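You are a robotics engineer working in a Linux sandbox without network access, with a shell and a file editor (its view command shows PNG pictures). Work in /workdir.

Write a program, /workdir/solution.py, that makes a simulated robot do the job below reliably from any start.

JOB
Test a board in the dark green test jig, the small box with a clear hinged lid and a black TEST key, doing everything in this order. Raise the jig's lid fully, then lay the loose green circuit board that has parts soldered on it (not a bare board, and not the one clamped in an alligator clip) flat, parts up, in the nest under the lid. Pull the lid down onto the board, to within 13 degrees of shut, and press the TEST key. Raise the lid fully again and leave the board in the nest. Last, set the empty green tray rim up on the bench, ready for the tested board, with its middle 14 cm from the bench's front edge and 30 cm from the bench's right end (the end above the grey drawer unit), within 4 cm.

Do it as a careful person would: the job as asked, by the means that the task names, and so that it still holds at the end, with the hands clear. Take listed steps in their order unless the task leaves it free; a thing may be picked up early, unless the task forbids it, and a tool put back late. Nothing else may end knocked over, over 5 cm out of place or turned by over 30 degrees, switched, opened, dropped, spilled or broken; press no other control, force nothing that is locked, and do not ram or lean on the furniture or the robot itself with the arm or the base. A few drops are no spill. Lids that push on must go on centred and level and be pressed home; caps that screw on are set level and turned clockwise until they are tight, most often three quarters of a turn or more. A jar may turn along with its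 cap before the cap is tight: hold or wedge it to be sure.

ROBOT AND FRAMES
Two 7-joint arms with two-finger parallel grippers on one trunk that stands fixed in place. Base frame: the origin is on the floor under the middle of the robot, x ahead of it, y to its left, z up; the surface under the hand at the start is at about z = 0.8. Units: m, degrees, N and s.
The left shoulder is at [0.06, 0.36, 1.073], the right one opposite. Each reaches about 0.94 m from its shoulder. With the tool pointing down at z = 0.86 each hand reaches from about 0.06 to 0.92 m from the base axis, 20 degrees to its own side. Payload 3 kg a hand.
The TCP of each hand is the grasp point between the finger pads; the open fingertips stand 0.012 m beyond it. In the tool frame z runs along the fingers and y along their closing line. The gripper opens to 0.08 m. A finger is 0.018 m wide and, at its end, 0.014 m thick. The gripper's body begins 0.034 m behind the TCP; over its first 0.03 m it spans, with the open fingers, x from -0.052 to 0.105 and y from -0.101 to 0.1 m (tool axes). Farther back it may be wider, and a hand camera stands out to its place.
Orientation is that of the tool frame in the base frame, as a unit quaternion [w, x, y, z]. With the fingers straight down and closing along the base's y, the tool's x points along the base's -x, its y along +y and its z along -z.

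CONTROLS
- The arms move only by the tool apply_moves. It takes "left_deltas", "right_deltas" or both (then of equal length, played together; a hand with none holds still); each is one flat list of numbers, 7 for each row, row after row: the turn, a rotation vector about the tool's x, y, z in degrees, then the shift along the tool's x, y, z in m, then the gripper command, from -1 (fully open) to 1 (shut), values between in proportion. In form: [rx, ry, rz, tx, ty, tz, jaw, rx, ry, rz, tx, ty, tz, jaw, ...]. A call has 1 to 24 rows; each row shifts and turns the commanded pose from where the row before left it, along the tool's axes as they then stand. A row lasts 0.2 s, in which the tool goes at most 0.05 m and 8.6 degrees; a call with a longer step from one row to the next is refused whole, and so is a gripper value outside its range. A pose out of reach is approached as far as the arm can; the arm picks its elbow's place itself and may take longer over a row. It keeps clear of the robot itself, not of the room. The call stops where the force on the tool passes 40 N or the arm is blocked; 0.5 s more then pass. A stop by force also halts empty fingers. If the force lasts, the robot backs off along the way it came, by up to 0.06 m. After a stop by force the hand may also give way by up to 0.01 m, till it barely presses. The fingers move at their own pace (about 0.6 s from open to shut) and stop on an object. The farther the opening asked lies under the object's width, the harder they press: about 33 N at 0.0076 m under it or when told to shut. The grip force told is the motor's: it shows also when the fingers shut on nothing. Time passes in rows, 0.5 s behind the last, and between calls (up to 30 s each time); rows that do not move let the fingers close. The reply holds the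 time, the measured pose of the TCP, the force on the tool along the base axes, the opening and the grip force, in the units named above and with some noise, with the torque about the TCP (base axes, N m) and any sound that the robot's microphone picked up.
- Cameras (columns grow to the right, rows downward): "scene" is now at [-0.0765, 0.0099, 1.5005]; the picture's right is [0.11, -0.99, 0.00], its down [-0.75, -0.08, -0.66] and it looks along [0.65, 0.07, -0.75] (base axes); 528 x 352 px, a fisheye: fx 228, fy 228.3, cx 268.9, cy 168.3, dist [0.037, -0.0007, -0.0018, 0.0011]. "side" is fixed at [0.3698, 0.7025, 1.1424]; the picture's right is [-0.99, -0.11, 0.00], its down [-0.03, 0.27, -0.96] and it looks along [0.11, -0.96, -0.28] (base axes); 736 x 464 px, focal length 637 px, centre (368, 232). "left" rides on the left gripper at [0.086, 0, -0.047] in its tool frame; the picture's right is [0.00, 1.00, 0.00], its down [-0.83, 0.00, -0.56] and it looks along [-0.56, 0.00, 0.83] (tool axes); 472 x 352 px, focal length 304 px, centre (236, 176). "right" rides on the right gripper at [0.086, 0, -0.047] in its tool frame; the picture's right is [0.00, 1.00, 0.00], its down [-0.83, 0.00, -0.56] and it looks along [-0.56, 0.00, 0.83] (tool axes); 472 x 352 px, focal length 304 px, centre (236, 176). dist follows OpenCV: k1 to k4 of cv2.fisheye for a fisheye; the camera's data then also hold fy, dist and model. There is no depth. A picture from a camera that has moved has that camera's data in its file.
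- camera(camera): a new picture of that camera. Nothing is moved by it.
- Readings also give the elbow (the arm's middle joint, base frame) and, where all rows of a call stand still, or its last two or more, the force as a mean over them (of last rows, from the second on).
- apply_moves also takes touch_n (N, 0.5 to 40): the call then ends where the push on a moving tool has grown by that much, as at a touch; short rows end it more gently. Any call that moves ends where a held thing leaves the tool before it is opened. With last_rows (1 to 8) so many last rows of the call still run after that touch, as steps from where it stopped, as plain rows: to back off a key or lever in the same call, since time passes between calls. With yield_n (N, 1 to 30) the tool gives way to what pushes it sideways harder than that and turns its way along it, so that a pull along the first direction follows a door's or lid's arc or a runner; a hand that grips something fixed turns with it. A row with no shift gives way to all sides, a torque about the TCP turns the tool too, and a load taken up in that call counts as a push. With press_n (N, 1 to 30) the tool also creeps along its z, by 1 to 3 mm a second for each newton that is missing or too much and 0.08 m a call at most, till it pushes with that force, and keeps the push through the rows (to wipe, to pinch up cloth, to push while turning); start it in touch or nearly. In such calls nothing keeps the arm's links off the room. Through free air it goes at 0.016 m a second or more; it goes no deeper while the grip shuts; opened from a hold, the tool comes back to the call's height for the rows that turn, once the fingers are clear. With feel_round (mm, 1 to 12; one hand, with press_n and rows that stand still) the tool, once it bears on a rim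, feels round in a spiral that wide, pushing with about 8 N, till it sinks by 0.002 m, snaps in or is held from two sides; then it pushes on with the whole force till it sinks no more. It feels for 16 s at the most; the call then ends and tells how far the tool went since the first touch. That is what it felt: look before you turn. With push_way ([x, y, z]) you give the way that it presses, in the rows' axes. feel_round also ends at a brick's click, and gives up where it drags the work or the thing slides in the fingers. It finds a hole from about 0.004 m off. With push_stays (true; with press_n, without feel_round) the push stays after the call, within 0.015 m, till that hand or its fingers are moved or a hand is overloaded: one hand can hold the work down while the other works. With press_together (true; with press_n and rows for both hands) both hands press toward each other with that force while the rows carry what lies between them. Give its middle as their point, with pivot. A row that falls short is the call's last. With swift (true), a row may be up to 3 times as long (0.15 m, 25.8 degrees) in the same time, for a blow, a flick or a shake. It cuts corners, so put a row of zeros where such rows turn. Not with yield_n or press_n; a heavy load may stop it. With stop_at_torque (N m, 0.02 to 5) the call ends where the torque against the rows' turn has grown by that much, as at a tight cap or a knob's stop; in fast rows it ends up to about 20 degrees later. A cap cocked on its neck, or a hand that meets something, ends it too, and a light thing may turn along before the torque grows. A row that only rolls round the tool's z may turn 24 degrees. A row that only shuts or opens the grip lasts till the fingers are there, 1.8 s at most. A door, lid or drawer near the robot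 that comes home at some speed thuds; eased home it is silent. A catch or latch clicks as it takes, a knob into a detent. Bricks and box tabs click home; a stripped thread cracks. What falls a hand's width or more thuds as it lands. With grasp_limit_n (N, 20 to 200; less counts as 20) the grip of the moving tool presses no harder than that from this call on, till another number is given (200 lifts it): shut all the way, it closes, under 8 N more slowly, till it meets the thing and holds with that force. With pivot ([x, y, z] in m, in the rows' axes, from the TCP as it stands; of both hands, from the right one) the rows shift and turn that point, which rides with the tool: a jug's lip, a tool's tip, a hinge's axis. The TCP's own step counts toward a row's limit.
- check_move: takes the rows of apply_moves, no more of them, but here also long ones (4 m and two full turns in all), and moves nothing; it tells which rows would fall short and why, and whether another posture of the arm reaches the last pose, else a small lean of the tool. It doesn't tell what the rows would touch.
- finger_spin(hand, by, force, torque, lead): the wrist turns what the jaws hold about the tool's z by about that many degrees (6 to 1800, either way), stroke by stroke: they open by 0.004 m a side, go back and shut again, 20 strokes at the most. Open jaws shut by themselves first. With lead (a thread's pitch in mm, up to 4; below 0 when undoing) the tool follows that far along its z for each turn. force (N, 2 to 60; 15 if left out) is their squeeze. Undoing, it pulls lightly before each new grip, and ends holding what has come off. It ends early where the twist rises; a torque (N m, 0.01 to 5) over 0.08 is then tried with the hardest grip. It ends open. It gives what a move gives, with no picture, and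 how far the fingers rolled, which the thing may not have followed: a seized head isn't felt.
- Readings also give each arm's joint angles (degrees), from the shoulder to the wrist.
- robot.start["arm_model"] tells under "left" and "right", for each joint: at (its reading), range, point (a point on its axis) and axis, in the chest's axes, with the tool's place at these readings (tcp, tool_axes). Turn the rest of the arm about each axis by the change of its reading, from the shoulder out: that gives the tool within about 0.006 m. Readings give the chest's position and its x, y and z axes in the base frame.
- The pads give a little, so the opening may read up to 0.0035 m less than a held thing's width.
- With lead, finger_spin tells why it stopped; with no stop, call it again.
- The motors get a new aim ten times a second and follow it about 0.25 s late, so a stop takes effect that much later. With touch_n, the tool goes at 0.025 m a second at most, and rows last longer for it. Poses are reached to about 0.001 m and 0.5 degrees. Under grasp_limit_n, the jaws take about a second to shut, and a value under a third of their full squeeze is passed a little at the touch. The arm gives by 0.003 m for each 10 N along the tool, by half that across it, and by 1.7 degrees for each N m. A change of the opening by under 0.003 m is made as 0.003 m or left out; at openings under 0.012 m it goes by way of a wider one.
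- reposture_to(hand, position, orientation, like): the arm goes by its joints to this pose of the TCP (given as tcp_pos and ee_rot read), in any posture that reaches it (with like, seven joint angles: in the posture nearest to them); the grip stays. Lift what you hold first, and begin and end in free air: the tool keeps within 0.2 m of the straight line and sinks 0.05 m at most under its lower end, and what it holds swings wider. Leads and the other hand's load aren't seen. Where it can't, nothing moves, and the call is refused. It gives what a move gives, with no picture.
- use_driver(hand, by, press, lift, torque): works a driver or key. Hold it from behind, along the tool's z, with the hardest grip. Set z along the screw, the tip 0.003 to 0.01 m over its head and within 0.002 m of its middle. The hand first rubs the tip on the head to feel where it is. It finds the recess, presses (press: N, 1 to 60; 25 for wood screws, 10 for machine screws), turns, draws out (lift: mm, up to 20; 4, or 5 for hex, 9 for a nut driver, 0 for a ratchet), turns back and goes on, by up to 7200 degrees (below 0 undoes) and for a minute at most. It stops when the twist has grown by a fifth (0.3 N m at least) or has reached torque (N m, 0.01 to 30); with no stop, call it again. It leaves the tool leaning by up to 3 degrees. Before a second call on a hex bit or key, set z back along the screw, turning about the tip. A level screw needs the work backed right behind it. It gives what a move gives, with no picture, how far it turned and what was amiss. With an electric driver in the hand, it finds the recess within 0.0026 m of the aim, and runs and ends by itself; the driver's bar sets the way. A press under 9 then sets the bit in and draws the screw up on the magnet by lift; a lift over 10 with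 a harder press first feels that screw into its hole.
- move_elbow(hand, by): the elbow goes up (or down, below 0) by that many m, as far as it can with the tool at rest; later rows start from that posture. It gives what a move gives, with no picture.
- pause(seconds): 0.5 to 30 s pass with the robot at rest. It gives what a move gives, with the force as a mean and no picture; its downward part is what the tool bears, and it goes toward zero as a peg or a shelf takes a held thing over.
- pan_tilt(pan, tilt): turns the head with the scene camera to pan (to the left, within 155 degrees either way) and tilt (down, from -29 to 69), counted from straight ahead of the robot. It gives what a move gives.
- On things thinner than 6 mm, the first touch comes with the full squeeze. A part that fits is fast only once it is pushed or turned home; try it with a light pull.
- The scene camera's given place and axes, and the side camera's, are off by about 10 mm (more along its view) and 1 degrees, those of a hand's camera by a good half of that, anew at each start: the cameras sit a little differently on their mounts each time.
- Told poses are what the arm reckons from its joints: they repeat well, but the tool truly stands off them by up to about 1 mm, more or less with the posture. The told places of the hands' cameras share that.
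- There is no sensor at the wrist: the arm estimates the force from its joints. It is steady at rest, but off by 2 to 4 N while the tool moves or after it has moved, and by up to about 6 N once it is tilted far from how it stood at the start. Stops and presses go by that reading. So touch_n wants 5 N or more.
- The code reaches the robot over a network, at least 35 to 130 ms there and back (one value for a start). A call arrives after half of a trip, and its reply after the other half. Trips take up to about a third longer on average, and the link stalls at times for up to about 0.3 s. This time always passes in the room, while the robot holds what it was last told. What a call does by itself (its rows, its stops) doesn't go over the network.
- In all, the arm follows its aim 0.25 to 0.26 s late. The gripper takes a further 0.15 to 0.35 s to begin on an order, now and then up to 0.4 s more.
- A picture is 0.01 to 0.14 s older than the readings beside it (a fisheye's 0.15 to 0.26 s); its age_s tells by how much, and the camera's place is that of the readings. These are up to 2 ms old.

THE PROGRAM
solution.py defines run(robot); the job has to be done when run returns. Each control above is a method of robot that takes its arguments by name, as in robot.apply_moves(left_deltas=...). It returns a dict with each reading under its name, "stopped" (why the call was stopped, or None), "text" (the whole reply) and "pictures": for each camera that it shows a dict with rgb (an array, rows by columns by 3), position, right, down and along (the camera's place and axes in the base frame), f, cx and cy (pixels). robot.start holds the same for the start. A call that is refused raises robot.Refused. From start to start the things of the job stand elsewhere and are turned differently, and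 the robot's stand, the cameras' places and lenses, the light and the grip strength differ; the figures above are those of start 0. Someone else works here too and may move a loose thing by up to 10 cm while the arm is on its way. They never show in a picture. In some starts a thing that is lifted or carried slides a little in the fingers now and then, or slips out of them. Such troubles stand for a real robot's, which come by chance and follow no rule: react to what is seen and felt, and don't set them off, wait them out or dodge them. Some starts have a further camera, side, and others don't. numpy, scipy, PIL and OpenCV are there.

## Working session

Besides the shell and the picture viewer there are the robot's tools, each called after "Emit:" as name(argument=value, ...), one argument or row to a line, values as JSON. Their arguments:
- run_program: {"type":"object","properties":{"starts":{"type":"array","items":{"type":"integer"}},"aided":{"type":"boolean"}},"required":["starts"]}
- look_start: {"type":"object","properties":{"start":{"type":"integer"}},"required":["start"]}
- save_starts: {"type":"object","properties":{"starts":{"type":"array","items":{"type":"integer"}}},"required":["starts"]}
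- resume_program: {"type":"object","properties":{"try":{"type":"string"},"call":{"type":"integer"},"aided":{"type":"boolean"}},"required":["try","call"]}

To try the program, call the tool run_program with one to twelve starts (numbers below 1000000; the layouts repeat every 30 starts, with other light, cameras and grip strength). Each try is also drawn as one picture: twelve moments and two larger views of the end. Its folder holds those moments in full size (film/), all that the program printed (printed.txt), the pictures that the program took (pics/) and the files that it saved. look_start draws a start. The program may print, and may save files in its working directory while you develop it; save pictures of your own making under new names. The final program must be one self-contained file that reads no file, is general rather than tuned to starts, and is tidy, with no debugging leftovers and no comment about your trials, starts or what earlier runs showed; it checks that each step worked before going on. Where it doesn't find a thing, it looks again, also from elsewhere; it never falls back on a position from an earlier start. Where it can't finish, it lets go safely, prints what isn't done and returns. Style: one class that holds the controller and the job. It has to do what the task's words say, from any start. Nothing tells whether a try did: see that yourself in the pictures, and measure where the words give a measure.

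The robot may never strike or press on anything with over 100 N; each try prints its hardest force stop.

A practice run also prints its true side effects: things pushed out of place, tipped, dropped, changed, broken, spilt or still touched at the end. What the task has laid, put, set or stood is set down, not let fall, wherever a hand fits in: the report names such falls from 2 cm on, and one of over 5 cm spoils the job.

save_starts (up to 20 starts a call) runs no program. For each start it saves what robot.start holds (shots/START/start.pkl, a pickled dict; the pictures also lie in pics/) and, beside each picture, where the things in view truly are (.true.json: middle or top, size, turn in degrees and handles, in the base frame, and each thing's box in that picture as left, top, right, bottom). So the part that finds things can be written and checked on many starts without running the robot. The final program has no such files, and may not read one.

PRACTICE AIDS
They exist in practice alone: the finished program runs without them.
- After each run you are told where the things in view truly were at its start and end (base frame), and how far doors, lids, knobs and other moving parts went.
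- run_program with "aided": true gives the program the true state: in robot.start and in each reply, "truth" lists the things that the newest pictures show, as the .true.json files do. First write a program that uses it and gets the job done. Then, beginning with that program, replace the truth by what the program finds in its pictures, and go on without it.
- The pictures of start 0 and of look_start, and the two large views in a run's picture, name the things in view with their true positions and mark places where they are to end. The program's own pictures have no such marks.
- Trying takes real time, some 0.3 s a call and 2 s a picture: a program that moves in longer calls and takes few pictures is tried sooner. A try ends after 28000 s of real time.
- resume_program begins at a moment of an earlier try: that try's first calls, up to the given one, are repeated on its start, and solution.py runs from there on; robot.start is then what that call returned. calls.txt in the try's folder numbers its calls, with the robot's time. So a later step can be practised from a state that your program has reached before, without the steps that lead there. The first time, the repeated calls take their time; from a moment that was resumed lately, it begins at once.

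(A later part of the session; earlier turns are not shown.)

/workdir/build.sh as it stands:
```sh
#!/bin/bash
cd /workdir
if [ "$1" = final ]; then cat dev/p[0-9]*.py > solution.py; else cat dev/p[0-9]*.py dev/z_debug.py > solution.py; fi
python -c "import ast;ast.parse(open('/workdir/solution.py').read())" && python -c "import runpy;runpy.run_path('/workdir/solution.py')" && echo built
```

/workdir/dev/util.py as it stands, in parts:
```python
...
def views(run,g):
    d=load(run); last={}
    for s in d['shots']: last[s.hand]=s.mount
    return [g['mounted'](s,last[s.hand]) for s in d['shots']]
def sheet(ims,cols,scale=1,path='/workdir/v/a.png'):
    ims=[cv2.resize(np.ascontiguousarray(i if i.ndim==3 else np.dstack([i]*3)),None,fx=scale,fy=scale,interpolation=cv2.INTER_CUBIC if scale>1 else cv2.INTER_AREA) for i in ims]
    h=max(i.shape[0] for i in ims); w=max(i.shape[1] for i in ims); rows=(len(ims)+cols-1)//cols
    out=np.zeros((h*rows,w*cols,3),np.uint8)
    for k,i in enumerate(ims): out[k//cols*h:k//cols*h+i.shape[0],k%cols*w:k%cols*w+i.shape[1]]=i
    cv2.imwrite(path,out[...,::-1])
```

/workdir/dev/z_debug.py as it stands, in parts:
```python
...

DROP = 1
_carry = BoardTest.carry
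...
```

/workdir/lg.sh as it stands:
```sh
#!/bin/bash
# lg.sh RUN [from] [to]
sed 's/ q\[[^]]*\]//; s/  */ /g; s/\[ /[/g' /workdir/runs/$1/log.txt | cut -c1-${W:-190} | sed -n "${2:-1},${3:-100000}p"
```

```bash
cd /workdir && python - <<'E'
from dev.util import *
g=lib()
ims=[]
for run,idx,c in (('025_start7',(18,19,20),(0.501,-0.127)),('025_start23',(18,19,20),(0.544,-0.185))):
    V=views(run,g)
    for i in idx:
        v=V[i]; ims.append(g['rectify'](v,v.rgb,g['frame']([*c,0.804],0),np.array([.045,.045]),.00025)[::-1,::-1])
sheet(ims,3)
E
W=150 ./lg.sh 025_start7 | sed -n '/DROP/,+45p' | grep -v "apply" | head -40
```

```text
 display DROP [-75. 15. 21.]
 < carry dropped
 > shed right grasp('socket', 0, -13) right direct=True goal=<0.5960 -0.1085 0.8410 y0.9>
 > release right 0.0150
 < put_board <0.5259 -0.1094 0.8000 y0.7>
 > refind_board right <0.5259 -0.1094 0.8000 y0.7>
 > inspect_jig 
 #104 cam right i=23 B=[0.501, -0.127, 0.801] y-87.0 t175 N=[0.597, -0.109, 0.841] y-89.0 t L=100.0 T=[0.408, -0.048, 0.807] y92.0 t0
 < inspect_jig view
 > board_on_jig view
 match1 4 <0.5959 -0.1088 0.8390 y1.0 s0.93> d=[0.4 -0. ]
 < board_on_jig None
 #107 cam right i=24 B=[0.501, -0.127, 0.801] y-87.0 t175 N=[0.597, -0.109, 0.841] y-89.0 t L=100.0 T=[0.408, -0.048, 0.807] y92.0 t0
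 < sightings []
 > inspect_jig 
 #109 cam right i=25 B=[0.501, -0.127, 0.801] y-87.0 t175 N=[0.597, -0.109, 0.841] y-89.0 t L=100.0 T=[0.408, -0.048, 0.807] y92.0 t0
 < inspect_jig view
 > board_on_jig view
 match1 4 <0.5966 -0.1087 0.8390 y0.9 s0.93> d=[0.5 -0. ]
 < board_on_jig None
 #112 cam right i=26 B=[0.501, -0.127, 0.801] y-87.0 t175 N=[0.597, -0.109, 0.841] y-89.0 t L=100.0 T=[0.408, -0.048, 0.807] y92.0 t0
 < sightings []
 > inspect_jig 
 #114 cam right i=27 B=[0.501, -0.127, 0.801] y-87.0 t175 N=[0.597, -0.109, 0.841] y-89.0 t L=100.0 T=[0.408, -0.048, 0.807] y92.0 t0
 < inspect_jig view
 > board_on_jig view
 match1 4 <0.5962 -0.1085 0.8390 y0.9 s0.93> d=[0.5 -0. ]
 < board_on_jig None
 #117 cam right i=28 B=[0.501, -0.127, 0.801] y-87.0 t175 N=[0.597, -0.109, 0.841] y-89.0 t L=100.0 T=[0.408, -0.048, 0.807] y92.0 t0
 < sightings []
 < refind_board None
 > find_board 
```

View /workdir/v/a.png

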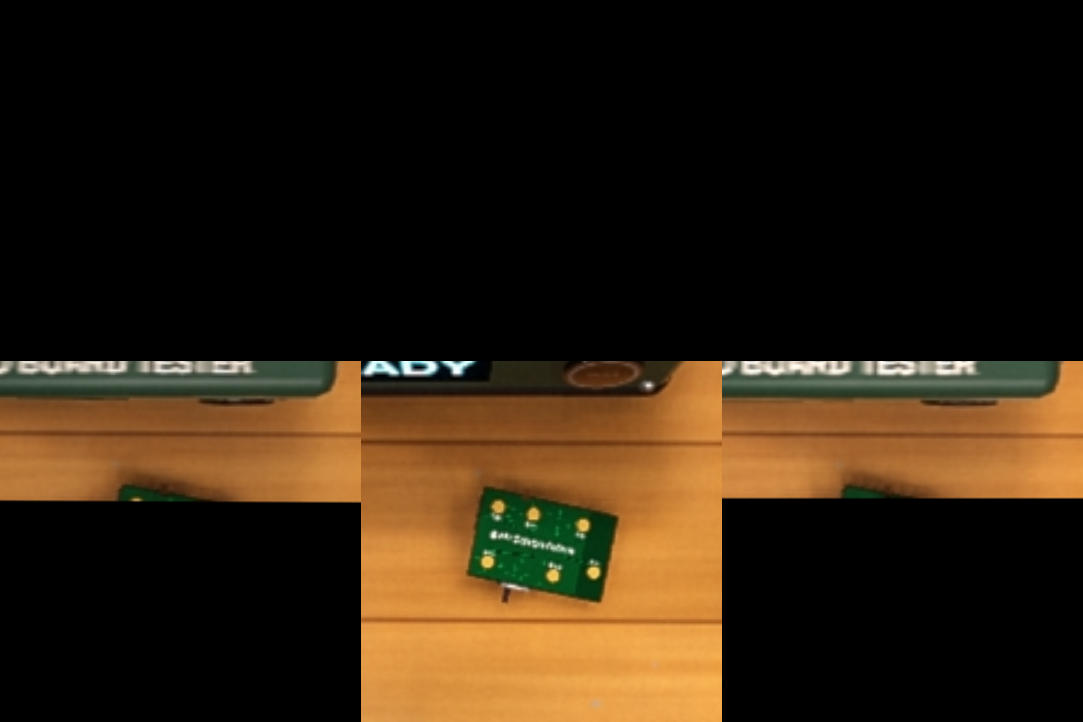

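```bash
cd /workdir && sed -i 's/^DROP = 1/DROP = 0/' dev/z_debug.py && ./build.sh
```

```text
built
```

Emit:
run_program(
  starts=[220,221,222,223,224,225,226,227,228,229,230,231],
)

```text
start 220: the program ran to its end; ended at 253 s after 143 calls; force stops 0; side effects: none; picture: runs/026_start220/film.png
truly, at the start (base frame, m): test jig lid middle [0.595, -0.11, 0.851], turned to -0.0 degrees (shut 0.0, open 100.0); finished circuit board middle [0.59, 0.2, 0.805], turned -90.0 degrees; test jig nest top [0.596, -0.11, 0.841], turned -90.0 degrees; test key middle [0.53, -0.145, 0.822], slid to -0.0 (shut 0.0, open 0.002); green pass tray middle [0.414, -0.043, 0.807], turned 155.0 degrees; workbench middle [0.7, 0.4, 0.4], turned -90.0 degrees; reflow hot plate middle [0.61, 0.08, 0.836], turned -90.0 degrees; hot plate switch middle [0.542, 0.042, 0.83], turned to -12.0 degrees (shut -12.0, open 12.0); antistatic brush middle [0.518, 0.085, 0.808], turned -90.0 degrees; alligator clip lever middle [0.626, 0.288, 0.863], turned to -0.1 degrees (shut 0.0, open 22.0); alligator clip middle [0.634, 0.288, 0.86], turned to 0.0 degrees (shut 0.0, open 90.0); board test jig plug middle [0.585, -0.388, 0.838], turned -180.0 degrees; board test jig middle [0.585, -0.11, 0.827], turned -90.0 degrees; helping hands bar middle [0.656, 0.348, 0.867], turned to 0.0 degrees (shut 0.0, open 35.0); board test jig cord middle [0.585, -0.264, 0.818]; reflow hot plate plug middle [0.695, -0.388, 0.838], turned 180.0 degrees
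truly, at the end (base frame, m): test jig lid middle [0.639, -0.11, 0.887], turned to 98.3 degrees (shut 0.0, open 100.0); finished circuit board middle [0.598, -0.11, 0.843], turned -90.0 degrees; test jig nest top [0.597, -0.11, 0.841], turned -90.0 degrees; test key middle [0.531, -0.145, 0.822], slid to -0.0 (shut 0.0, open 0.002); green pass tray middle [0.39, -0.148, 0.807], turned 155.0 degrees; workbench middle [0.7, 0.4, 0.4], turned -90.0 degrees; soldering iron middle [0.577, 0.459, 0.939], turned 4.0 degrees; prototype circuit board middle [0.583, 0.404, 0.851], turned -88.0 degrees; iron rest middle [0.607, 0.502, 0.899], turned -90.0 degrees; board test jig plug middle [0.585, -0.388, 0.838], turned 180.0 degrees; bare circuit board middle [0.532, 0.397, 0.803], turned 90.0 degrees; tweezers arm middle [0.569, 0.334, 0.807], turned to -0.0 degrees (shut 0.0, open 2.0); helping hands bar middle [0.656, 0.348, 0.867], turned to 0.0 degrees (shut 0.0, open 35.0); solder paste syringe middle [0.6, 0.322, 0.815], turned -90.0 degrees; alligator clip lever middle [0.626, 0.288, 0.863], turned to -0.1 degrees (shut 0.0, open 22.0); alligator clip middle [0.634, 0.288, 0.86], turned to 0.0 degrees (shut 0.0, open 90.0)
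truly, parts that move: test jig lid turns from 0 (shut) to 100 (open) degrees: -0 at the start, -0 to 100 on the way, 98.3 at the end; test key slides from 0 (shut) to 2 (open) mm: -0 at the start, -0 to 1.5 on the way, -0 at the end; hot plate switch turns from -12 (shut) to 12 (open) degrees: -12 at the start, -12 to -12 on the way, -12 at the end; alligator clip lever turns from 0 (shut) to 22 (open) degrees: -0.1 at the start, -0.1 to -0.1 on the way, -0.1 at the end; alligator clip turns from 0 (shut) to 90 (open) degrees: 0 at the start, 0 to 0 on the way, 0 at the end; helping hands bar turns from 0 (shut) to 35 (open) degrees: 0 at the start, 0 to 0 on the way, 0 at the end; tweezers arm turns from 0 (shut) to 2 (open) degrees: -0 at the start, -0 to -0 on the way, -0 at the end; cleaner start key slides from 0 (shut) to 2 (open) mm: -0 at the start, -0 to -0 on the way, -0 at the end
The board is tested and lies in the open jig; the tray stands ready.

start 221: the program ran to its end; ended at 249 s after 152 calls; force stops 0; side effects: none; picture: runs/026_start221/film.png
truly, at the start (base frame, m): test jig lid middle [0.595, -0.11, 0.851], turned to -0.0 degrees (shut 0.0, open 100.0); finished circuit board middle [0.59, 0.2, 0.805], turned -90.0 degrees; test jig nest top [0.596, -0.11, 0.841], turned -90.0 degrees; test key middle [0.53, -0.145, 0.822], slid to -0.0 (shut 0.0, open 0.002); green pass tray middle [0.417, -0.015, 0.807], turned 153.0 degrees; workbench middle [0.7, 0.4, 0.4], turned -90.0 degrees; board test jig plug middle [0.585, -0.388, 0.838], turned 180.0 degrees; reflow hot plate plug middle [0.695, -0.388, 0.838], turned 180.0 degrees; board test jig cord middle [0.585, -0.265, 0.818]; alligator clip lever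 middle [0.626, 0.288, 0.863], turned to -0.1 degrees (shut 0.0, open 22.0); alligator clip middle [0.634, 0.288, 0.86], turned to 0.0 degrees (shut 0.0, open 90.0); reflow hot plate middle [0.61, 0.08, 0.836], turned -90.0 degrees; cleaner lid middle [0.844, 0.05, 0.899], turned to -0.0 degrees (shut 0.0, open 105.0); helping hands bar middle [0.656, 0.348, 0.867], turned to 0.0 degrees (shut 0.0, open 35.0); ultrasonic cleaner plug middle [0.805, -0.388, 0.838], turned 180.0 degrees; hot plate switch middle [0.542, 0.042, 0.83], turned to -12.0 degrees (shut -12.0, open 12.0)
truly, at the end (base frame, m): test jig lid middle [0.64, -0.111, 0.887], turned to 99.5 degrees (shut 0.0, open 100.0); finished circuit board middle [0.599, -0.11, 0.843], turned -90.0 degrees; test jig nest top [0.598, -0.11, 0.841], turned -90.0 degrees; green pass tray middle [0.388, -0.149, 0.807], turned 153.0 degrees; workbench middle [0.7, 0.4, 0.4], turned -90.0 degrees; soldering iron middle [0.577, 0.458, 0.939], turned 4.0 degrees; iron rest middle [0.607, 0.502, 0.899], turned -90.0 degrees; board test jig plug middle [0.585, -0.388, 0.838], turned 180.0 degrees; bare circuit board middle [0.532, 0.397, 0.803], turned 90.0 degrees; helping hands bar middle [0.656, 0.348, 0.867], turned to 0.0 degrees (shut 0.0, open 35.0); solder paste syringe middle [0.6, 0.322, 0.815], turned -90.0 degrees; alligator clip lever middle [0.626, 0.288, 0.863], turned to -0.1 degrees (shut 0.0, open 22.0); alligator clip middle [0.634, 0.288, 0.86], turned to 0.0 degrees (shut 0.0, open 90.0); reflow hot plate plug middle [0.695, -0.388, 0.838], turned 180.0 degrees; board test jig cord middle [0.585, -0.265, 0.818]; iron cord middle [0.586, 0.736, 0.851]
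truly, parts that move: test jig lid turns from 0 (shut) to 100 (open) degrees: -0 at the start, -0 to 100 on the way, 99.5 at the end; test key slides from 0 (shut) to 2 (open) mm: -0 at the start, -0 to 1.5 on the way, -0 at the end; alligator clip lever turns from 0 (shut) to 22 (open) degrees: -0.1 at the start, -0.1 to -0.1 on the way, -0.1 at the end; alligator clip turns from 0 (shut) to 90 (open) degrees: 0 at the start, 0 to 0 on the way, 0 at the end; cleaner lid turns from 0 (shut) to 105 (open) degrees: -0 at the start, -0 to -0 on the way, -0 at the end; helping hands bar turns from 0 (shut) to 35 (open) degrees: 0 at the start, 0 to 0 on the way, 0 at the end; hot plate switch turns from -12 (shut) to 12 (open) degrees: -12 at the start, -12 to -12 on the way, -12 at the end; cleaner start key slides from 0 (shut) to 2 (open) mm: -0 at the start, -0 to -0 on the way, -0 at the end
The board is tested and lies in the open jig; the tray stands ready.

start 222: the program ran to its end; ended at 257 s after 144 calls; force stops 0; side effects: none; picture: runs/026_start222/film.png
truly, at the start (base frame, m): test jig lid middle [0.645, -0.11, 0.851], turned to -0.0 degrees (shut 0.0, open 100.0); finished circuit board middle [0.64, 0.2, 0.805], turned -90.0 degrees; test jig nest top [0.646, -0.11, 0.841], turned -90.0 degrees; test key middle [0.58, -0.145, 0.822], slid to -0.0 (shut 0.0, open 0.002); green pass tray middle [0.467, -0.069, 0.807], turned -26.0 degrees; workbench middle [0.75, 0.4, 0.4], turned -90.0 degrees; reflow hot plate middle [0.66, 0.08, 0.836], turned -90.0 degrees; alligator clip lever middle [0.676, 0.288, 0.863], turned to -0.1 degrees (shut 0.0, open 22.0); alligator clip middle [0.684, 0.288, 0.86], turned to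 0.0 degrees (shut 0.0, open 90.0); hot plate switch middle [0.592, 0.042, 0.83], turned to -12.0 degrees (shut -12.0, open 12.0); antistatic brush middle [0.568, 0.085, 0.808], turned -90.0 degrees; helping hands bar middle [0.706, 0.348, 0.867], turned to 0.0 degrees (shut 0.0, open 35.0); board test jig plug middle [0.635, -0.388, 0.838], turned 180.0 degrees; cleaner lid middle [0.894, 0.05, 0.899], turned to -0.0 degrees (shut 0.0, open 105.0); board test jig cord middle [0.635, -0.265, 0.818]; solder paste syringe middle [0.65, 0.322, 0.815], turned -90.0 degrees
truly, at the end (base frame, m): test jig lid middle [0.689, -0.109, 0.887], turned to 99.4 degrees (shut 0.0, open 100.0); finished circuit board middle [0.648, -0.109, 0.843], turned -89.0 degrees; test jig nest top [0.647, -0.11, 0.841], turned -90.0 degrees; test key middle [0.581, -0.145, 0.822], slid to -0.0 (shut 0.0, open 0.002); green pass tray middle [0.437, -0.149, 0.807], turned -26.0 degrees; workbench middle [0.75, 0.4, 0.4], turned -90.0 degrees; soldering iron middle [0.627, 0.458, 0.939], turned 4.0 degrees; iron rest middle [0.657, 0.502, 0.899], turned -90.0 degrees; board test jig plug middle [0.635, -0.388, 0.838], turned 180.0 degrees; tweezers arm middle [0.619, 0.334, 0.807], turned to -0.0 degrees (shut 0.0, open 2.0); tweezers middle [0.617, 0.335, 0.804], turned -90.0 degrees; helping hands bar middle [0.706, 0.348, 0.867], turned to 0.0 degrees (shut 0.0, open 35.0); solder paste syringe middle [0.65, 0.322, 0.815], turned -90.0 degrees; alligator clip lever middle [0.676, 0.288, 0.863], turned to -0.1 degrees (shut 0.0, open 22.0); alligator clip middle [0.684, 0.288, 0.86], turned to 0.0 degrees (shut 0.0, open 90.0); iron cord middle [0.636, 0.736, 0.851]
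truly, parts that move: test jig lid turns from 0 (shut) to 100 (open) degrees: -0 at the start, -0 to 100 on the way, 99.4 at the end; test key slides from 0 (shut) to 2 (open) mm: -0 at the start, -0 to 1.5 on the way, -0 at the end; alligator clip lever turns from 0 (shut) to 22 (open) degrees: -0.1 at the start, -0.1 to -0.1 on the way, -0.1 at the end; alligator clip turns from 0 (shut) to 90 (open) degrees: 0 at the start, 0 to 0 on the way, 0 at the end; hot plate switch turns from -12 (shut) to 12 (open) degrees: -12 at the start, -12 to -12 on the way, -12 at the end; helping hands bar turns from 0 (shut) to 35 (open) degrees: 0 at the start, 0 to 0 on the way, 0 at the end; cleaner lid turns from 0 (shut) to 105 (open) degrees: -0 at the start, -0 to -0 on the way, -0 at the end; syringe plunger slides from 0 (shut) to 27 (open) mm: 0 at the start, 0 to 0 on the way, 0 at the end
The board is tested and lies in the open jig; the tray stands ready.

start 223: the program ran to its end; ended at 277 s after 170 calls; force stops 0; side effects: none; picture: runs/026_start223/film.png
truly, at the start (base frame, m): test jig lid middle [0.645, -0.11, 0.851], turned to -0.0 degrees (shut 0.0, open 100.0); finished circuit board middle [0.64, 0.2, 0.805], turned -90.0 degrees; test jig nest top [0.646, -0.11, 0.841], turned -90.0 degrees; test key middle [0.58, -0.145, 0.822], slid to -0.0 (shut 0.0, open 0.002); green pass tray middle [0.455, -0.055, 0.807], turned -98.0 degrees; workbench middle [0.75, 0.4, 0.4], turned -90.0 degrees; hot plate switch middle [0.592, 0.042, 0.83], turned to -12.0 degrees (shut -12.0, open 12.0); antistatic brush middle [0.568, 0.085, 0.808], turned -90.0 degrees; reflow hot plate middle [0.66, 0.08, 0.836], turned -90.0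 degrees; alligator clip lever middle [0.676, 0.288, 0.863], turned to -0.1 degrees (shut 0.0, open 22.0); alligator clip middle [0.684, 0.288, 0.86], turned to 0.0 degrees (shut 0.0, open 90.0); board test jig plug middle [0.635, -0.388, 0.838], turned 180.0 degrees; board test jig cord middle [0.635, -0.265, 0.818]; tweezers middle [0.617, 0.335, 0.804], turned -90.0 degrees; board test jig middle [0.635, -0.11, 0.827], turned -90.0 degrees; tweezers arm middle [0.619, 0.334, 0.807], turned to -0.0 degrees (shut 0.0, open 2.0)
truly, at the end (base frame, m): test jig lid middle [0.691, -0.107, 0.887], turned to 100.0 degrees (shut 0.0, open 100.0); finished circuit board middle [0.649, -0.107, 0.843], turned -89.0 degrees; test jig nest top [0.648, -0.108, 0.841], turned -89.0 degrees; test key middle [0.583, -0.144, 0.822], slid to -0.0 (shut 0.0, open 0.002); green pass tray middle [0.436, -0.147, 0.807], turned -97.0 degrees; workbench middle [0.75, 0.4, 0.4], turned -90.0 degrees; soldering iron middle [0.627, 0.458, 0.939], turned 4.0 degrees; prototype circuit board middle [0.633, 0.404, 0.851], turned -88.0 degrees; iron rest middle [0.657, 0.502, 0.899], turned -90.0 degrees; board test jig plug middle [0.635, -0.388, 0.838], turned 180.0 degrees; tweezers arm middle [0.619, 0.334, 0.807], turned to -0.0 degrees (shut 0.0, open 2.0); tweezers middle [0.617, 0.335, 0.804], turned -90.0 degrees; helping hands bar middle [0.706, 0.348, 0.867], turned to 0.0 degrees (shut 0.0, open 35.0); solder paste syringe middle [0.65, 0.322, 0.815], turned -90.0 degrees; alligator clip lever middle [0.676, 0.288, 0.863], turned to -0.1 degrees (shut 0.0, open 22.0); alligator clip middle [0.684, 0.288, 0.86], turned to 0.0 degrees (shut 0.0, open 90.0)
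truly, parts that move: test jig lid turns from 0 (shut) to 100 (open) degrees: -0 at the start, -0 to 100 on the way, 100 at the end; test key slides from 0 (shut) to 2 (open) mm: -0 at the start, -0 to 1.5 on the way, -0 at the end; hot plate switch turns from -12 (shut) to 12 (open) degrees: -12 at the start, -12 to -12 on the way, -12 at the end; alligator clip lever turns from 0 (shut) to 22 (open) degrees: -0.1 at the start, -0.1 to -0.1 on the way, -0.1 at the end; alligator clip turns from 0 (shut) to 90 (open) degrees: 0 at the start, 0 to 0 on the way, 0 at the end; tweezers arm turns from 0 (shut) to 2 (open) degrees: -0 at the start, -0 to -0 on the way, -0 at the end; syringe plunger slides from 0 (shut) to 27 (open) mm: 0 at the start, 0 to 0 on the way, 0 at the end; cleaner start key slides from 0 (shut) to 2 (open) mm: -0 at the start, -0 to -0 on the way, -0 at the end
The board is tested and lies in the open jig; the tray stands ready.

start 224: the program ran to its end; ended at 189 s after 104 calls; force stops 0; side effects: none; picture: runs/026_start224/film.png
truly, at the start (base frame, m): test jig lid middle [0.645, -0.11, 0.851], turned to -0.0 degrees (shut 0.0, open 100.0); finished circuit board middle [0.64, 0.2, 0.805], turned -90.0 degrees; test jig nest top [0.646, -0.11, 0.841], turned -90.0 degrees; test key middle [0.58, -0.145, 0.822], slid to -0.0 (shut 0.0, open 0.002); green pass tray middle [0.436, -0.039, 0.807], turned 12.0 degrees; workbench middle [0.75, 0.4, 0.4], turned -90.0 degrees; hot plate switch middle [0.592, 0.042, 0.83], turned to -12.0 degrees (shut -12.0, open 12.0); alligator clip lever middle [0.676, 0.288, 0.863], turned to -0.1 degrees (shut 0.0, open 22.0); antistatic brush middle [0.568, 0.085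, 0.808], turned -90.0 degrees; alligator clip middle [0.684, 0.288, 0.86], turned to 0.0 degrees (shut 0.0, open 90.0); reflow hot plate middle [0.66, 0.08, 0.836], turned -90.0 degrees; tweezers middle [0.617, 0.335, 0.804], turned -90.0 degrees; tweezers arm middle [0.619, 0.334, 0.807], turned to -0.0 degrees (shut 0.0, open 2.0); soldering iron middle [0.627, 0.459, 0.939], turned 4.0 degrees; helping hands bar middle [0.706, 0.348, 0.867], turned to 0.0 degrees (shut 0.0, open 35.0); board test jig plug middle [0.635, -0.388, 0.838], turned -180.0 degrees
truly, at the end (base frame, m): test jig lid middle [0.689, -0.11, 0.887], turned to 99.4 degrees (shut 0.0, open 100.0); finished circuit board middle [0.572, 0.189, 0.807], turned -91.0 degrees; test jig nest top [0.646, -0.11, 0.841], turned -90.0 degrees; green pass tray middle [0.436, -0.039, 0.807], turned 12.0 degrees; workbench middle [0.75, 0.4, 0.4], turned -90.0 degrees; soldering iron middle [0.627, 0.459, 0.939], turned 4.0 degrees; prototype circuit board middle [0.633, 0.404, 0.851], turned -88.0 degrees; iron rest middle [0.657, 0.502, 0.899], turned -90.0 degrees; bare circuit board middle [0.581, 0.397, 0.803], turned 90.0 degrees; board test jig plug middle [0.635, -0.388, 0.838], turned 180.0 degrees; alligator clip lever middle [0.657, 0.401, 0.858], turned to -0.2 degrees (shut -3.0, open 22.0); resistor middle [0.614, 0.419, 0.804], turned -90.0 degrees; alligator clip middle [0.671, 0.401, 0.855], turned to -0.0 degrees (shut 0.0, open 90.0); syringe plunger middle [0.651, 0.378, 0.817], slid to 0.0 (shut 0.0, open 0.027); tweezers arm middle [0.619, 0.334, 0.807], turned to -0.0 degrees (shut 0.0, open 2.0); tweezers middle [0.617, 0.335, 0.804], turned -90.0 degrees
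truly, parts that move: test jig lid turns from 0 (shut) to 100 (open) degrees: -0 at the start, -0 to 100 on the way, 99.4 at the end; test key slides from 0 (shut) to 2 (open) mm: -0 at the start, -0 to -0 on the way, -0 at the end; hot plate switch turns from -12 (shut) to 12 (open) degrees: -12 at the start, -12 to -12 on the way, -12 at the end; alligator clip lever turns from 0 (shut) to 22 (open) degrees: -0.1 at the start, -0.1 to -0.1 on the way, -0.1 at the end; alligator clip turns from 0 (shut) to 90 (open) degrees: 0 at the start, 0 to 0 on the way, -0 at the end; tweezers arm turns from 0 (shut) to 2 (open) degrees: -0 at the start, -0 to -0 on the way, -0 at the end; helping hands bar turns from 0 (shut) to 35 (open) degrees: 0 at the start, 0 to 0 on the way, 0 at the end; alligator clip lever turns from -3 (shut) to 22 (open) degrees: -0.2 at the start, -0.2 to -0.2 on the way, -0.2 at the end
Stopped: the board isn't to be seen. Not done: lay the board in the nest; pull the lid down; press the TEST key; raise the lid again, the board left in the nest; set the tray ready.

start 225: the program ran to its end; ended at 245 s after 157 calls; force stops 0; side effects: none; picture: runs/026_start225/film.png
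truly, at the start (base frame, m): test jig lid middle [0.595, -0.11, 0.851], turned to -0.0 degrees (shut 0.0, open 100.0); finished circuit board middle [0.59, 0.2, 0.805], turned -90.0 degrees; test jig nest top [0.596, -0.11, 0.841], turned -90.0 degrees; test key middle [0.53, -0.145, 0.822], slid to -0.0 (shut 0.0, open 0.002); green pass tray middle [0.399, -0.066, 0.807], turned -74.0 degrees; workbench middle [0.7, 0.4, 0.4], turned -90.0 degrees; alligator clip lever middle [0.626, 0.288, 0.863], turned to -0.1 degrees (shut 0.0, open 22.0); alligator clip middle [0.634, 0.288, 0.86], turned to 0.0 degrees (shut 0.0, open 90.0); board test jig plug middle [0.585, -0.388, 0.838], turned -180.0 degrees; helping hands bar middle [0.656, 0.348, 0.867], turned to 0.0 degrees (shut 0.0, open 35.0); board test jig cord middle [0.585, -0.264, 0.818]; reflow hot plate middle [0.61, 0.08, 0.836], turned -90.0 degrees; reflow hot plate plug middle [0.695, -0.388, 0.838], turned 180.0 degrees; soldering iron middle [0.577, 0.459, 0.939], turned 4.0 degrees; alligator clip lever middle [0.607, 0.401, 0.858], turned to -0.2 degrees (shut -3.0, open 22.0); alligator clip middle [0.621, 0.401, 0.855], turned to -0.0 degrees (shut 0.0, open 90.0)
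truly, at the end (base frame, m): test jig lid middle [0.641, -0.11, 0.887], turned to 99.8 degrees (shut 0.0, open 100.0); finished circuit board middle [0.599, -0.11, 0.843], turned -90.0 degrees; test jig nest top [0.599, -0.11, 0.841], turned -90.0 degrees; green pass tray middle [0.392, -0.149, 0.807], turned -76.0 degrees; workbench middle [0.7, 0.4, 0.4], turned -90.0 degrees; soldering iron middle [0.577, 0.459, 0.939], turned 4.0 degrees; prototype circuit board middle [0.583, 0.404, 0.851], turned -88.0 degrees; iron rest middle [0.607, 0.502, 0.899], turned -90.0 degrees; board test jig plug middle [0.585, -0.388, 0.838], turned 180.0 degrees; bare circuit board middle [0.532, 0.397, 0.803], turned 90.0 degrees; helping hands bar middle [0.656, 0.348, 0.867], turned to 0.0 degrees (shut 0.0, open 35.0); solder paste syringe middle [0.6, 0.322, 0.815], turned -90.0 degrees; alligator clip lever middle [0.626, 0.288, 0.863], turned to -0.1 degrees (shut 0.0, open 22.0); alligator clip middle [0.634, 0.288, 0.86], turned to 0.0 degrees (shut 0.0, open 90.0); reflow hot plate plug middle [0.695, -0.388, 0.838], turned 180.0 degrees; board test jig cord middle [0.587, -0.265, 0.818]
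truly, parts that move: test jig lid turns from 0 (shut) to 100 (open) degrees: -0 at the start, -0 to 100 on the way, 99.8 at the end; test key slides from 0 (shut) to 2 (open) mm: -0 at the start, -0 to 1.4 on the way, -0 at the end; alligator clip lever turns from 0 (shut) to 22 (open) degrees: -0.1 at the start, -0.1 to -0.1 on the way, -0.1 at the end; alligator clip turns from 0 (shut) to 90 (open) degrees: 0 at the start, 0 to 0 on the way, 0 at the end; helping hands bar turns from 0 (shut) to 35 (open) degrees: 0 at the start, 0 to 0 on the way, 0 at the end; alligator clip lever turns from -3 (shut) to 22 (open) degrees: -0.2 at the start, -0.2 to -0.2 on the way, -0.2 at the end; alligator clip turns from 0 (shut) to 90 (open) degrees: -0 at the start, -0 to -0 on the way, -0 at the end; alligator clip lever turns from -3 (shut) to 22 (open) degrees: -0.2 at the start, -0.2 to -0.2 on the way, -0.2 at the end
The board is tested and lies in the open jig; the tray stands ready.

start 226: the program ran to its end; ended at 263 s after 152 calls; force stops 0; side effects: none; picture: runs/026_start226/film.png
truly, at the start (base frame, m): test jig lid middle [0.595, -0.11, 0.851], turned to -0.0 degrees (shut 0.0, open 100.0); finished circuit board middle [0.59, 0.2, 0.805], turned -90.0 degrees; test jig nest top [0.596, -0.11, 0.841], turned -90.0 degrees; test key middle [0.53, -0.145, 0.822], slid to -0.0 (shut 0.0, open 0.002); green pass tray middle [0.381, 0.013, 0.807], turned 76.0 degrees; workbench middle [0.7, 0.4, 0.4], turned -90.0 degrees; board test jig plug middle [0.585, -0.388, 0.838], turned 180.0 degrees; reflow hot plate plug middle [0.695, -0.388, 0.838], turned 180.0 degrees; reflow hot plate middle [0.61, 0.08, 0.836], turned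 -90.0 degrees; board test jig cord middle [0.585, -0.265, 0.818]; hot plate switch middle [0.542, 0.042, 0.83], turned to -12.0 degrees (shut -12.0, open 12.0); alligator clip lever middle [0.626, 0.288, 0.863], turned to -0.1 degrees (shut 0.0, open 22.0); alligator clip middle [0.634, 0.288, 0.86], turned to 0.0 degrees (shut 0.0, open 90.0); antistatic brush middle [0.518, 0.085, 0.808], turned -90.0 degrees; helping hands bar middle [0.656, 0.348, 0.867], turned to 0.0 degrees (shut 0.0, open 35.0); ultrasonic cleaner plug middle [0.805, -0.388, 0.838], turned 180.0 degrees
truly, at the end (base frame, m): test jig lid middle [0.64, -0.108, 0.887], turned to 100.0 degrees (shut 0.0, open 100.0); finished circuit board middle [0.598, -0.108, 0.843], turned -89.0 degrees; test jig nest top [0.597, -0.108, 0.841], turned -89.0 degrees; test key middle [0.532, -0.144, 0.822], slid to -0.0 (shut 0.0, open 0.002); green pass tray middle [0.387, -0.147, 0.807], turned 76.0 degrees; workbench middle [0.7, 0.4, 0.4], turned -90.0 degrees; soldering iron middle [0.577, 0.458, 0.939], turned 4.0 degrees; prototype circuit board middle [0.583, 0.404, 0.851], turned -88.0 degrees; iron rest middle [0.607, 0.502, 0.899], turned -90.0 degrees; board test jig plug middle [0.585, -0.388, 0.838], turned 180.0 degrees; bare circuit board middle [0.532, 0.397, 0.803], turned 90.0 degrees; helping hands bar middle [0.656, 0.348, 0.867], turned to 0.0 degrees (shut 0.0, open 35.0); solder paste syringe middle [0.6, 0.322, 0.815], turned -90.0 degrees; alligator clip lever middle [0.626, 0.288, 0.863], turned to -0.1 degrees (shut 0.0, open 22.0); alligator clip middle [0.634, 0.288, 0.86], turned to 0.0 degrees (shut 0.0, open 90.0); reflow hot plate plug middle [0.695, -0.388, 0.838],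 turned 180.0 degrees
truly, parts that move: test jig lid turns from 0 (shut) to 100 (open) degrees: -0 at the start, -0 to 100 on the way, 100 at the end; test key slides from 0 (shut) to 2 (open) mm: -0 at the start, -0 to 1.5 on the way, -0 at the end; hot plate switch turns from -12 (shut) to 12 (open) degrees: -12 at the start, -12 to -12 on the way, -12 at the end; alligator clip lever turns from 0 (shut) to 22 (open) degrees: -0.1 at the start, -0.1 to -0.1 on the way, -0.1 at the end; alligator clip turns from 0 (shut) to 90 (open) degrees: 0 at the start, 0 to 0 on the way, 0 at the end; helping hands bar turns from 0 (shut) to 35 (open) degrees: 0 at the start, 0 to 0 on the way, 0 at the end; syringe plunger slides from 0 (shut) to 27 (open) mm: 0 at the start, 0 to 0 on the way, 0 at the end; cleaner start key slides from 0 (shut) to 2 (open) mm: -0 at the start, -0 to -0 on the way, -0 at the end
The board is tested and lies in the open jig; the tray stands ready.

start 227: the program ran to its end; ended at 246 s after 141 calls; force stops 0; side effects: none; picture: runs/026_start227/film.png
truly, at the start (base frame, m): test jig lid middle [0.645, -0.11, 0.851], turned to -0.0 degrees (shut 0.0, open 100.0); finished circuit board middle [0.64, 0.2, 0.805], turned -90.0 degrees; test jig nest top [0.646, -0.11, 0.841], turned -90.0 degrees; test key middle [0.58, -0.145, 0.822], slid to -0.0 (shut 0.0, open 0.002); green pass tray middle [0.439, -0.031, 0.807], turned 63.0 degrees; workbench middle [0.75, 0.4, 0.4], turned -90.0 degrees; board test jig plug middle [0.635, -0.388, 0.838], turned 180.0 degrees; board test jig cord middle [0.635, -0.265, 0.818]; reflow hot plate plug middle [0.745, -0.388, 0.838], turned 180.0 degrees; alligator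 clip lever middle [0.676, 0.288, 0.863], turned to -0.1 degrees (shut 0.0, open 22.0); alligator clip middle [0.684, 0.288, 0.86], turned to 0.0 degrees (shut 0.0, open 90.0); soldering iron middle [0.627, 0.458, 0.939], turned 4.0 degrees; reflow hot plate middle [0.66, 0.08, 0.836], turned -90.0 degrees; helping hands bar middle [0.706, 0.348, 0.867], turned to 0.0 degrees (shut 0.0, open 35.0); hot plate switch middle [0.592, 0.042, 0.83], turned to -12.0 degrees (shut -12.0, open 12.0); board test jig middle [0.635, -0.11, 0.827], turned -90.0 degrees
truly, at the end (base frame, m): test jig lid middle [0.692, -0.108, 0.887], turned to 100.0 degrees (shut 0.0, open 100.0); finished circuit board middle [0.649, -0.109, 0.843], turned -88.0 degrees; test jig nest top [0.649, -0.109, 0.841], turned -89.0 degrees; green pass tray middle [0.436, -0.147, 0.807], turned 63.0 degrees; workbench middle [0.75, 0.4, 0.4], turned -90.0 degrees; soldering iron middle [0.627, 0.458, 0.939], turned 4.0 degrees; prototype circuit board middle [0.633, 0.404, 0.851], turned -88.0 degrees; iron rest middle [0.657, 0.502, 0.899], turned -90.0 degrees; board test jig plug middle [0.635, -0.388, 0.838], turned 180.0 degrees; bare circuit board middle [0.582, 0.397, 0.803], turned 90.0 degrees; alligator clip lever middle [0.657, 0.401, 0.858], turned to -0.2 degrees (shut -3.0, open 22.0); alligator clip middle [0.671, 0.401, 0.855], turned to -0.0 degrees (shut 0.0, open 90.0); syringe plunger middle [0.651, 0.378, 0.817], slid to 0.0 (shut 0.0, open 0.027); tweezers arm middle [0.619, 0.334, 0.807], turned to -0.0 degrees (shut 0.0, open 2.0); tweezers middle [0.617, 0.335, 0.804], turned -90.0 degrees; helping hands bar middle [0.706, 0.348, 0.867], turned to 0.0 degrees (shut 0.0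, open 35.0)
truly, parts that move: test jig lid turns from 0 (shut) to 100 (open) degrees: -0 at the start, -0 to 100 on the way, 100 at the end; test key slides from 0 (shut) to 2 (open) mm: -0 at the start, -0 to 1.5 on the way, -0 at the end; alligator clip lever turns from 0 (shut) to 22 (open) degrees: -0.1 at the start, -0.1 to -0.1 on the way, -0.1 at the end; alligator clip turns from 0 (shut) to 90 (open) degrees: 0 at the start, 0 to 0 on the way, -0 at the end; helping hands bar turns from 0 (shut) to 35 (open) degrees: 0 at the start, 0 to 0 on the way, 0 at the end; hot plate switch turns from -12 (shut) to 12 (open) degrees: -12 at the start, -12 to -12 on the way, -12 at the end; alligator clip lever turns from -3 (shut) to 22 (open) degrees: -0.2 at the start, -0.2 to -0.2 on the way, -0.2 at the end; cleaner start key slides from 0 (shut) to 2 (open) mm: -0 at the start, -0 to -0 on the way, -0 at the end
The board is tested and lies in the open jig; the tray stands ready.

start 228: the program ran to its end; ended at 249 s after 140 calls; force stops 0; side effects: none; picture: runs/026_start228/film.png
truly, at the start (base frame, m): test jig lid middle [0.695, -0.11, 0.851], turned to -0.0 degrees (shut 0.0, open 100.0); finished circuit board middle [0.69, 0.2, 0.805], turned -90.0 degrees; test jig nest top [0.696, -0.11, 0.841], turned -90.0 degrees; test key middle [0.63, -0.145, 0.822], slid to -0.0 (shut 0.0, open 0.002); green pass tray middle [0.519, -0.013, 0.807], turned 3.0 degrees; workbench middle [0.8, 0.4, 0.4], turned -90.0 degrees; alligator clip lever middle [0.726, 0.288, 0.863], turned to -0.1 degrees (shut 0.0, open 22.0); alligator clip middle [0.734, 0.288, 0.86], turned to 0.0 degrees (shut 0.0, open 90.0); reflow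 hot plate middle [0.71, 0.08, 0.836], turned -90.0 degrees; hot plate switch middle [0.642, 0.042, 0.83], turned to -12.0 degrees (shut -12.0, open 12.0); helping hands bar middle [0.756, 0.348, 0.867], turned to 0.0 degrees (shut 0.0, open 35.0); antistatic brush middle [0.618, 0.085, 0.808], turned -90.0 degrees; soldering iron middle [0.677, 0.459, 0.939], turned 4.0 degrees; tweezers middle [0.667, 0.335, 0.804], turned -90.0 degrees; solder paste syringe middle [0.7, 0.322, 0.815], turned -90.0 degrees; alligator clip lever middle [0.707, 0.401, 0.858], turned to -0.2 degrees (shut -3.0, open 22.0)
truly, at the end (base frame, m): test jig lid middle [0.739, -0.109, 0.887], turned to 99.0 degrees (shut 0.0, open 100.0); finished circuit board middle [0.698, -0.108, 0.843], turned -90.0 degrees; test jig nest top [0.697, -0.109, 0.841], turned -90.0 degrees; test key middle [0.631, -0.144, 0.822], slid to -0.0 (shut 0.0, open 0.002); green pass tray middle [0.485, -0.147, 0.807], turned 3.0 degrees; workbench middle [0.8, 0.4, 0.4], turned -90.0 degrees; soldering iron middle [0.677, 0.459, 0.939], turned 4.0 degrees; iron rest middle [0.707, 0.502, 0.899], turned -90.0 degrees; board test jig plug middle [0.685, -0.388, 0.838], turned 180.0 degrees; solder paste syringe middle [0.7, 0.322, 0.815], turned -90.0 degrees; helping hands bar middle [0.756, 0.348, 0.867], turned to 0.0 degrees (shut 0.0, open 35.0); alligator clip lever middle [0.726, 0.288, 0.863], turned to -0.1 degrees (shut 0.0, open 22.0)
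truly, parts that move: test jig lid turns from 0 (shut) to 100 (open) degrees: -0 at the start, -0 to 100 on the way, 99 at the end; test key slides from 0 (shut) to 2 (open) mm: -0 at the start, -0 to 1.5 on the way, -0 at the end; alligator clip lever turns from 0 (shut) to 22 (open) degrees: -0.1 at the start, -0.1 to -0.1 on the way, -0.1 at the end; alligator clip turns from 0 (shut) to 90 (open) degrees: 0 at the start, 0 to 0 on the way, 0 at the end; hot plate switch turns from -12 (shut) to 12 (open) degrees: -12 at the start, -12 to -12 on the way, -12 at the end; helping hands bar turns from 0 (shut) to 35 (open) degrees: 0 at the start, 0 to 0 on the way, 0 at the end; alligator clip lever turns from -3 (shut) to 22 (open) degrees: -0.2 at the start, -0.2 to -0.2 on the way, -0.2 at the end; alligator clip lever turns from -3 (shut) to 22 (open) degrees: -0.2 at the start, -0.2 to -0.2 on the way, -0.2 at the end
The board is tested and lies in the open jig; the tray stands ready.

start 229: the program ran to its end; ended at 232 s after 132 calls; force stops 0; side effects: none; picture: runs/026_start229/film.png
truly, at the start (base frame, m): test jig lid middle [0.645, -0.11, 0.851], turned to -0.0 degrees (shut 0.0, open 100.0); finished circuit board middle [0.64, 0.2, 0.805], turned -90.0 degrees; test jig nest top [0.646, -0.11, 0.841], turned -90.0 degrees; test key middle [0.58, -0.145, 0.822], slid to -0.0 (shut 0.0, open 0.002); green pass tray middle [0.432, -0.028, 0.807], turned -103.0 degrees; workbench middle [0.75, 0.4, 0.4], turned -90.0 degrees; alligator clip lever middle [0.676, 0.288, 0.863], turned to -0.1 degrees (shut 0.0, open 22.0); board test jig plug middle [0.635, -0.388, 0.838], turned 180.0 degrees; alligator clip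 middle [0.684, 0.288, 0.86], turned to 0.0 degrees (shut 0.0, open 90.0); board test jig cord middle [0.635, -0.265, 0.818]; helping hands bar middle [0.706, 0.348, 0.867], turned to 0.0 degrees (shut 0.0, open 35.0); soldering iron middle [0.627, 0.458, 0.939], turned 4.0 degrees; reflow hot plate middle [0.66, 0.08, 0.836], turned -90.0 degrees; reflow hot plate plug middle [0.745, -0.388, 0.838], turned 180.0 degrees; hot plate switch middle [0.592, 0.042, 0.83], turned to -12.0 degrees (shut -12.0, open 12.0); alligator clip lever middle [0.657, 0.401, 0.858], turned to -0.2 degrees (shut -3.0, open 22.0)
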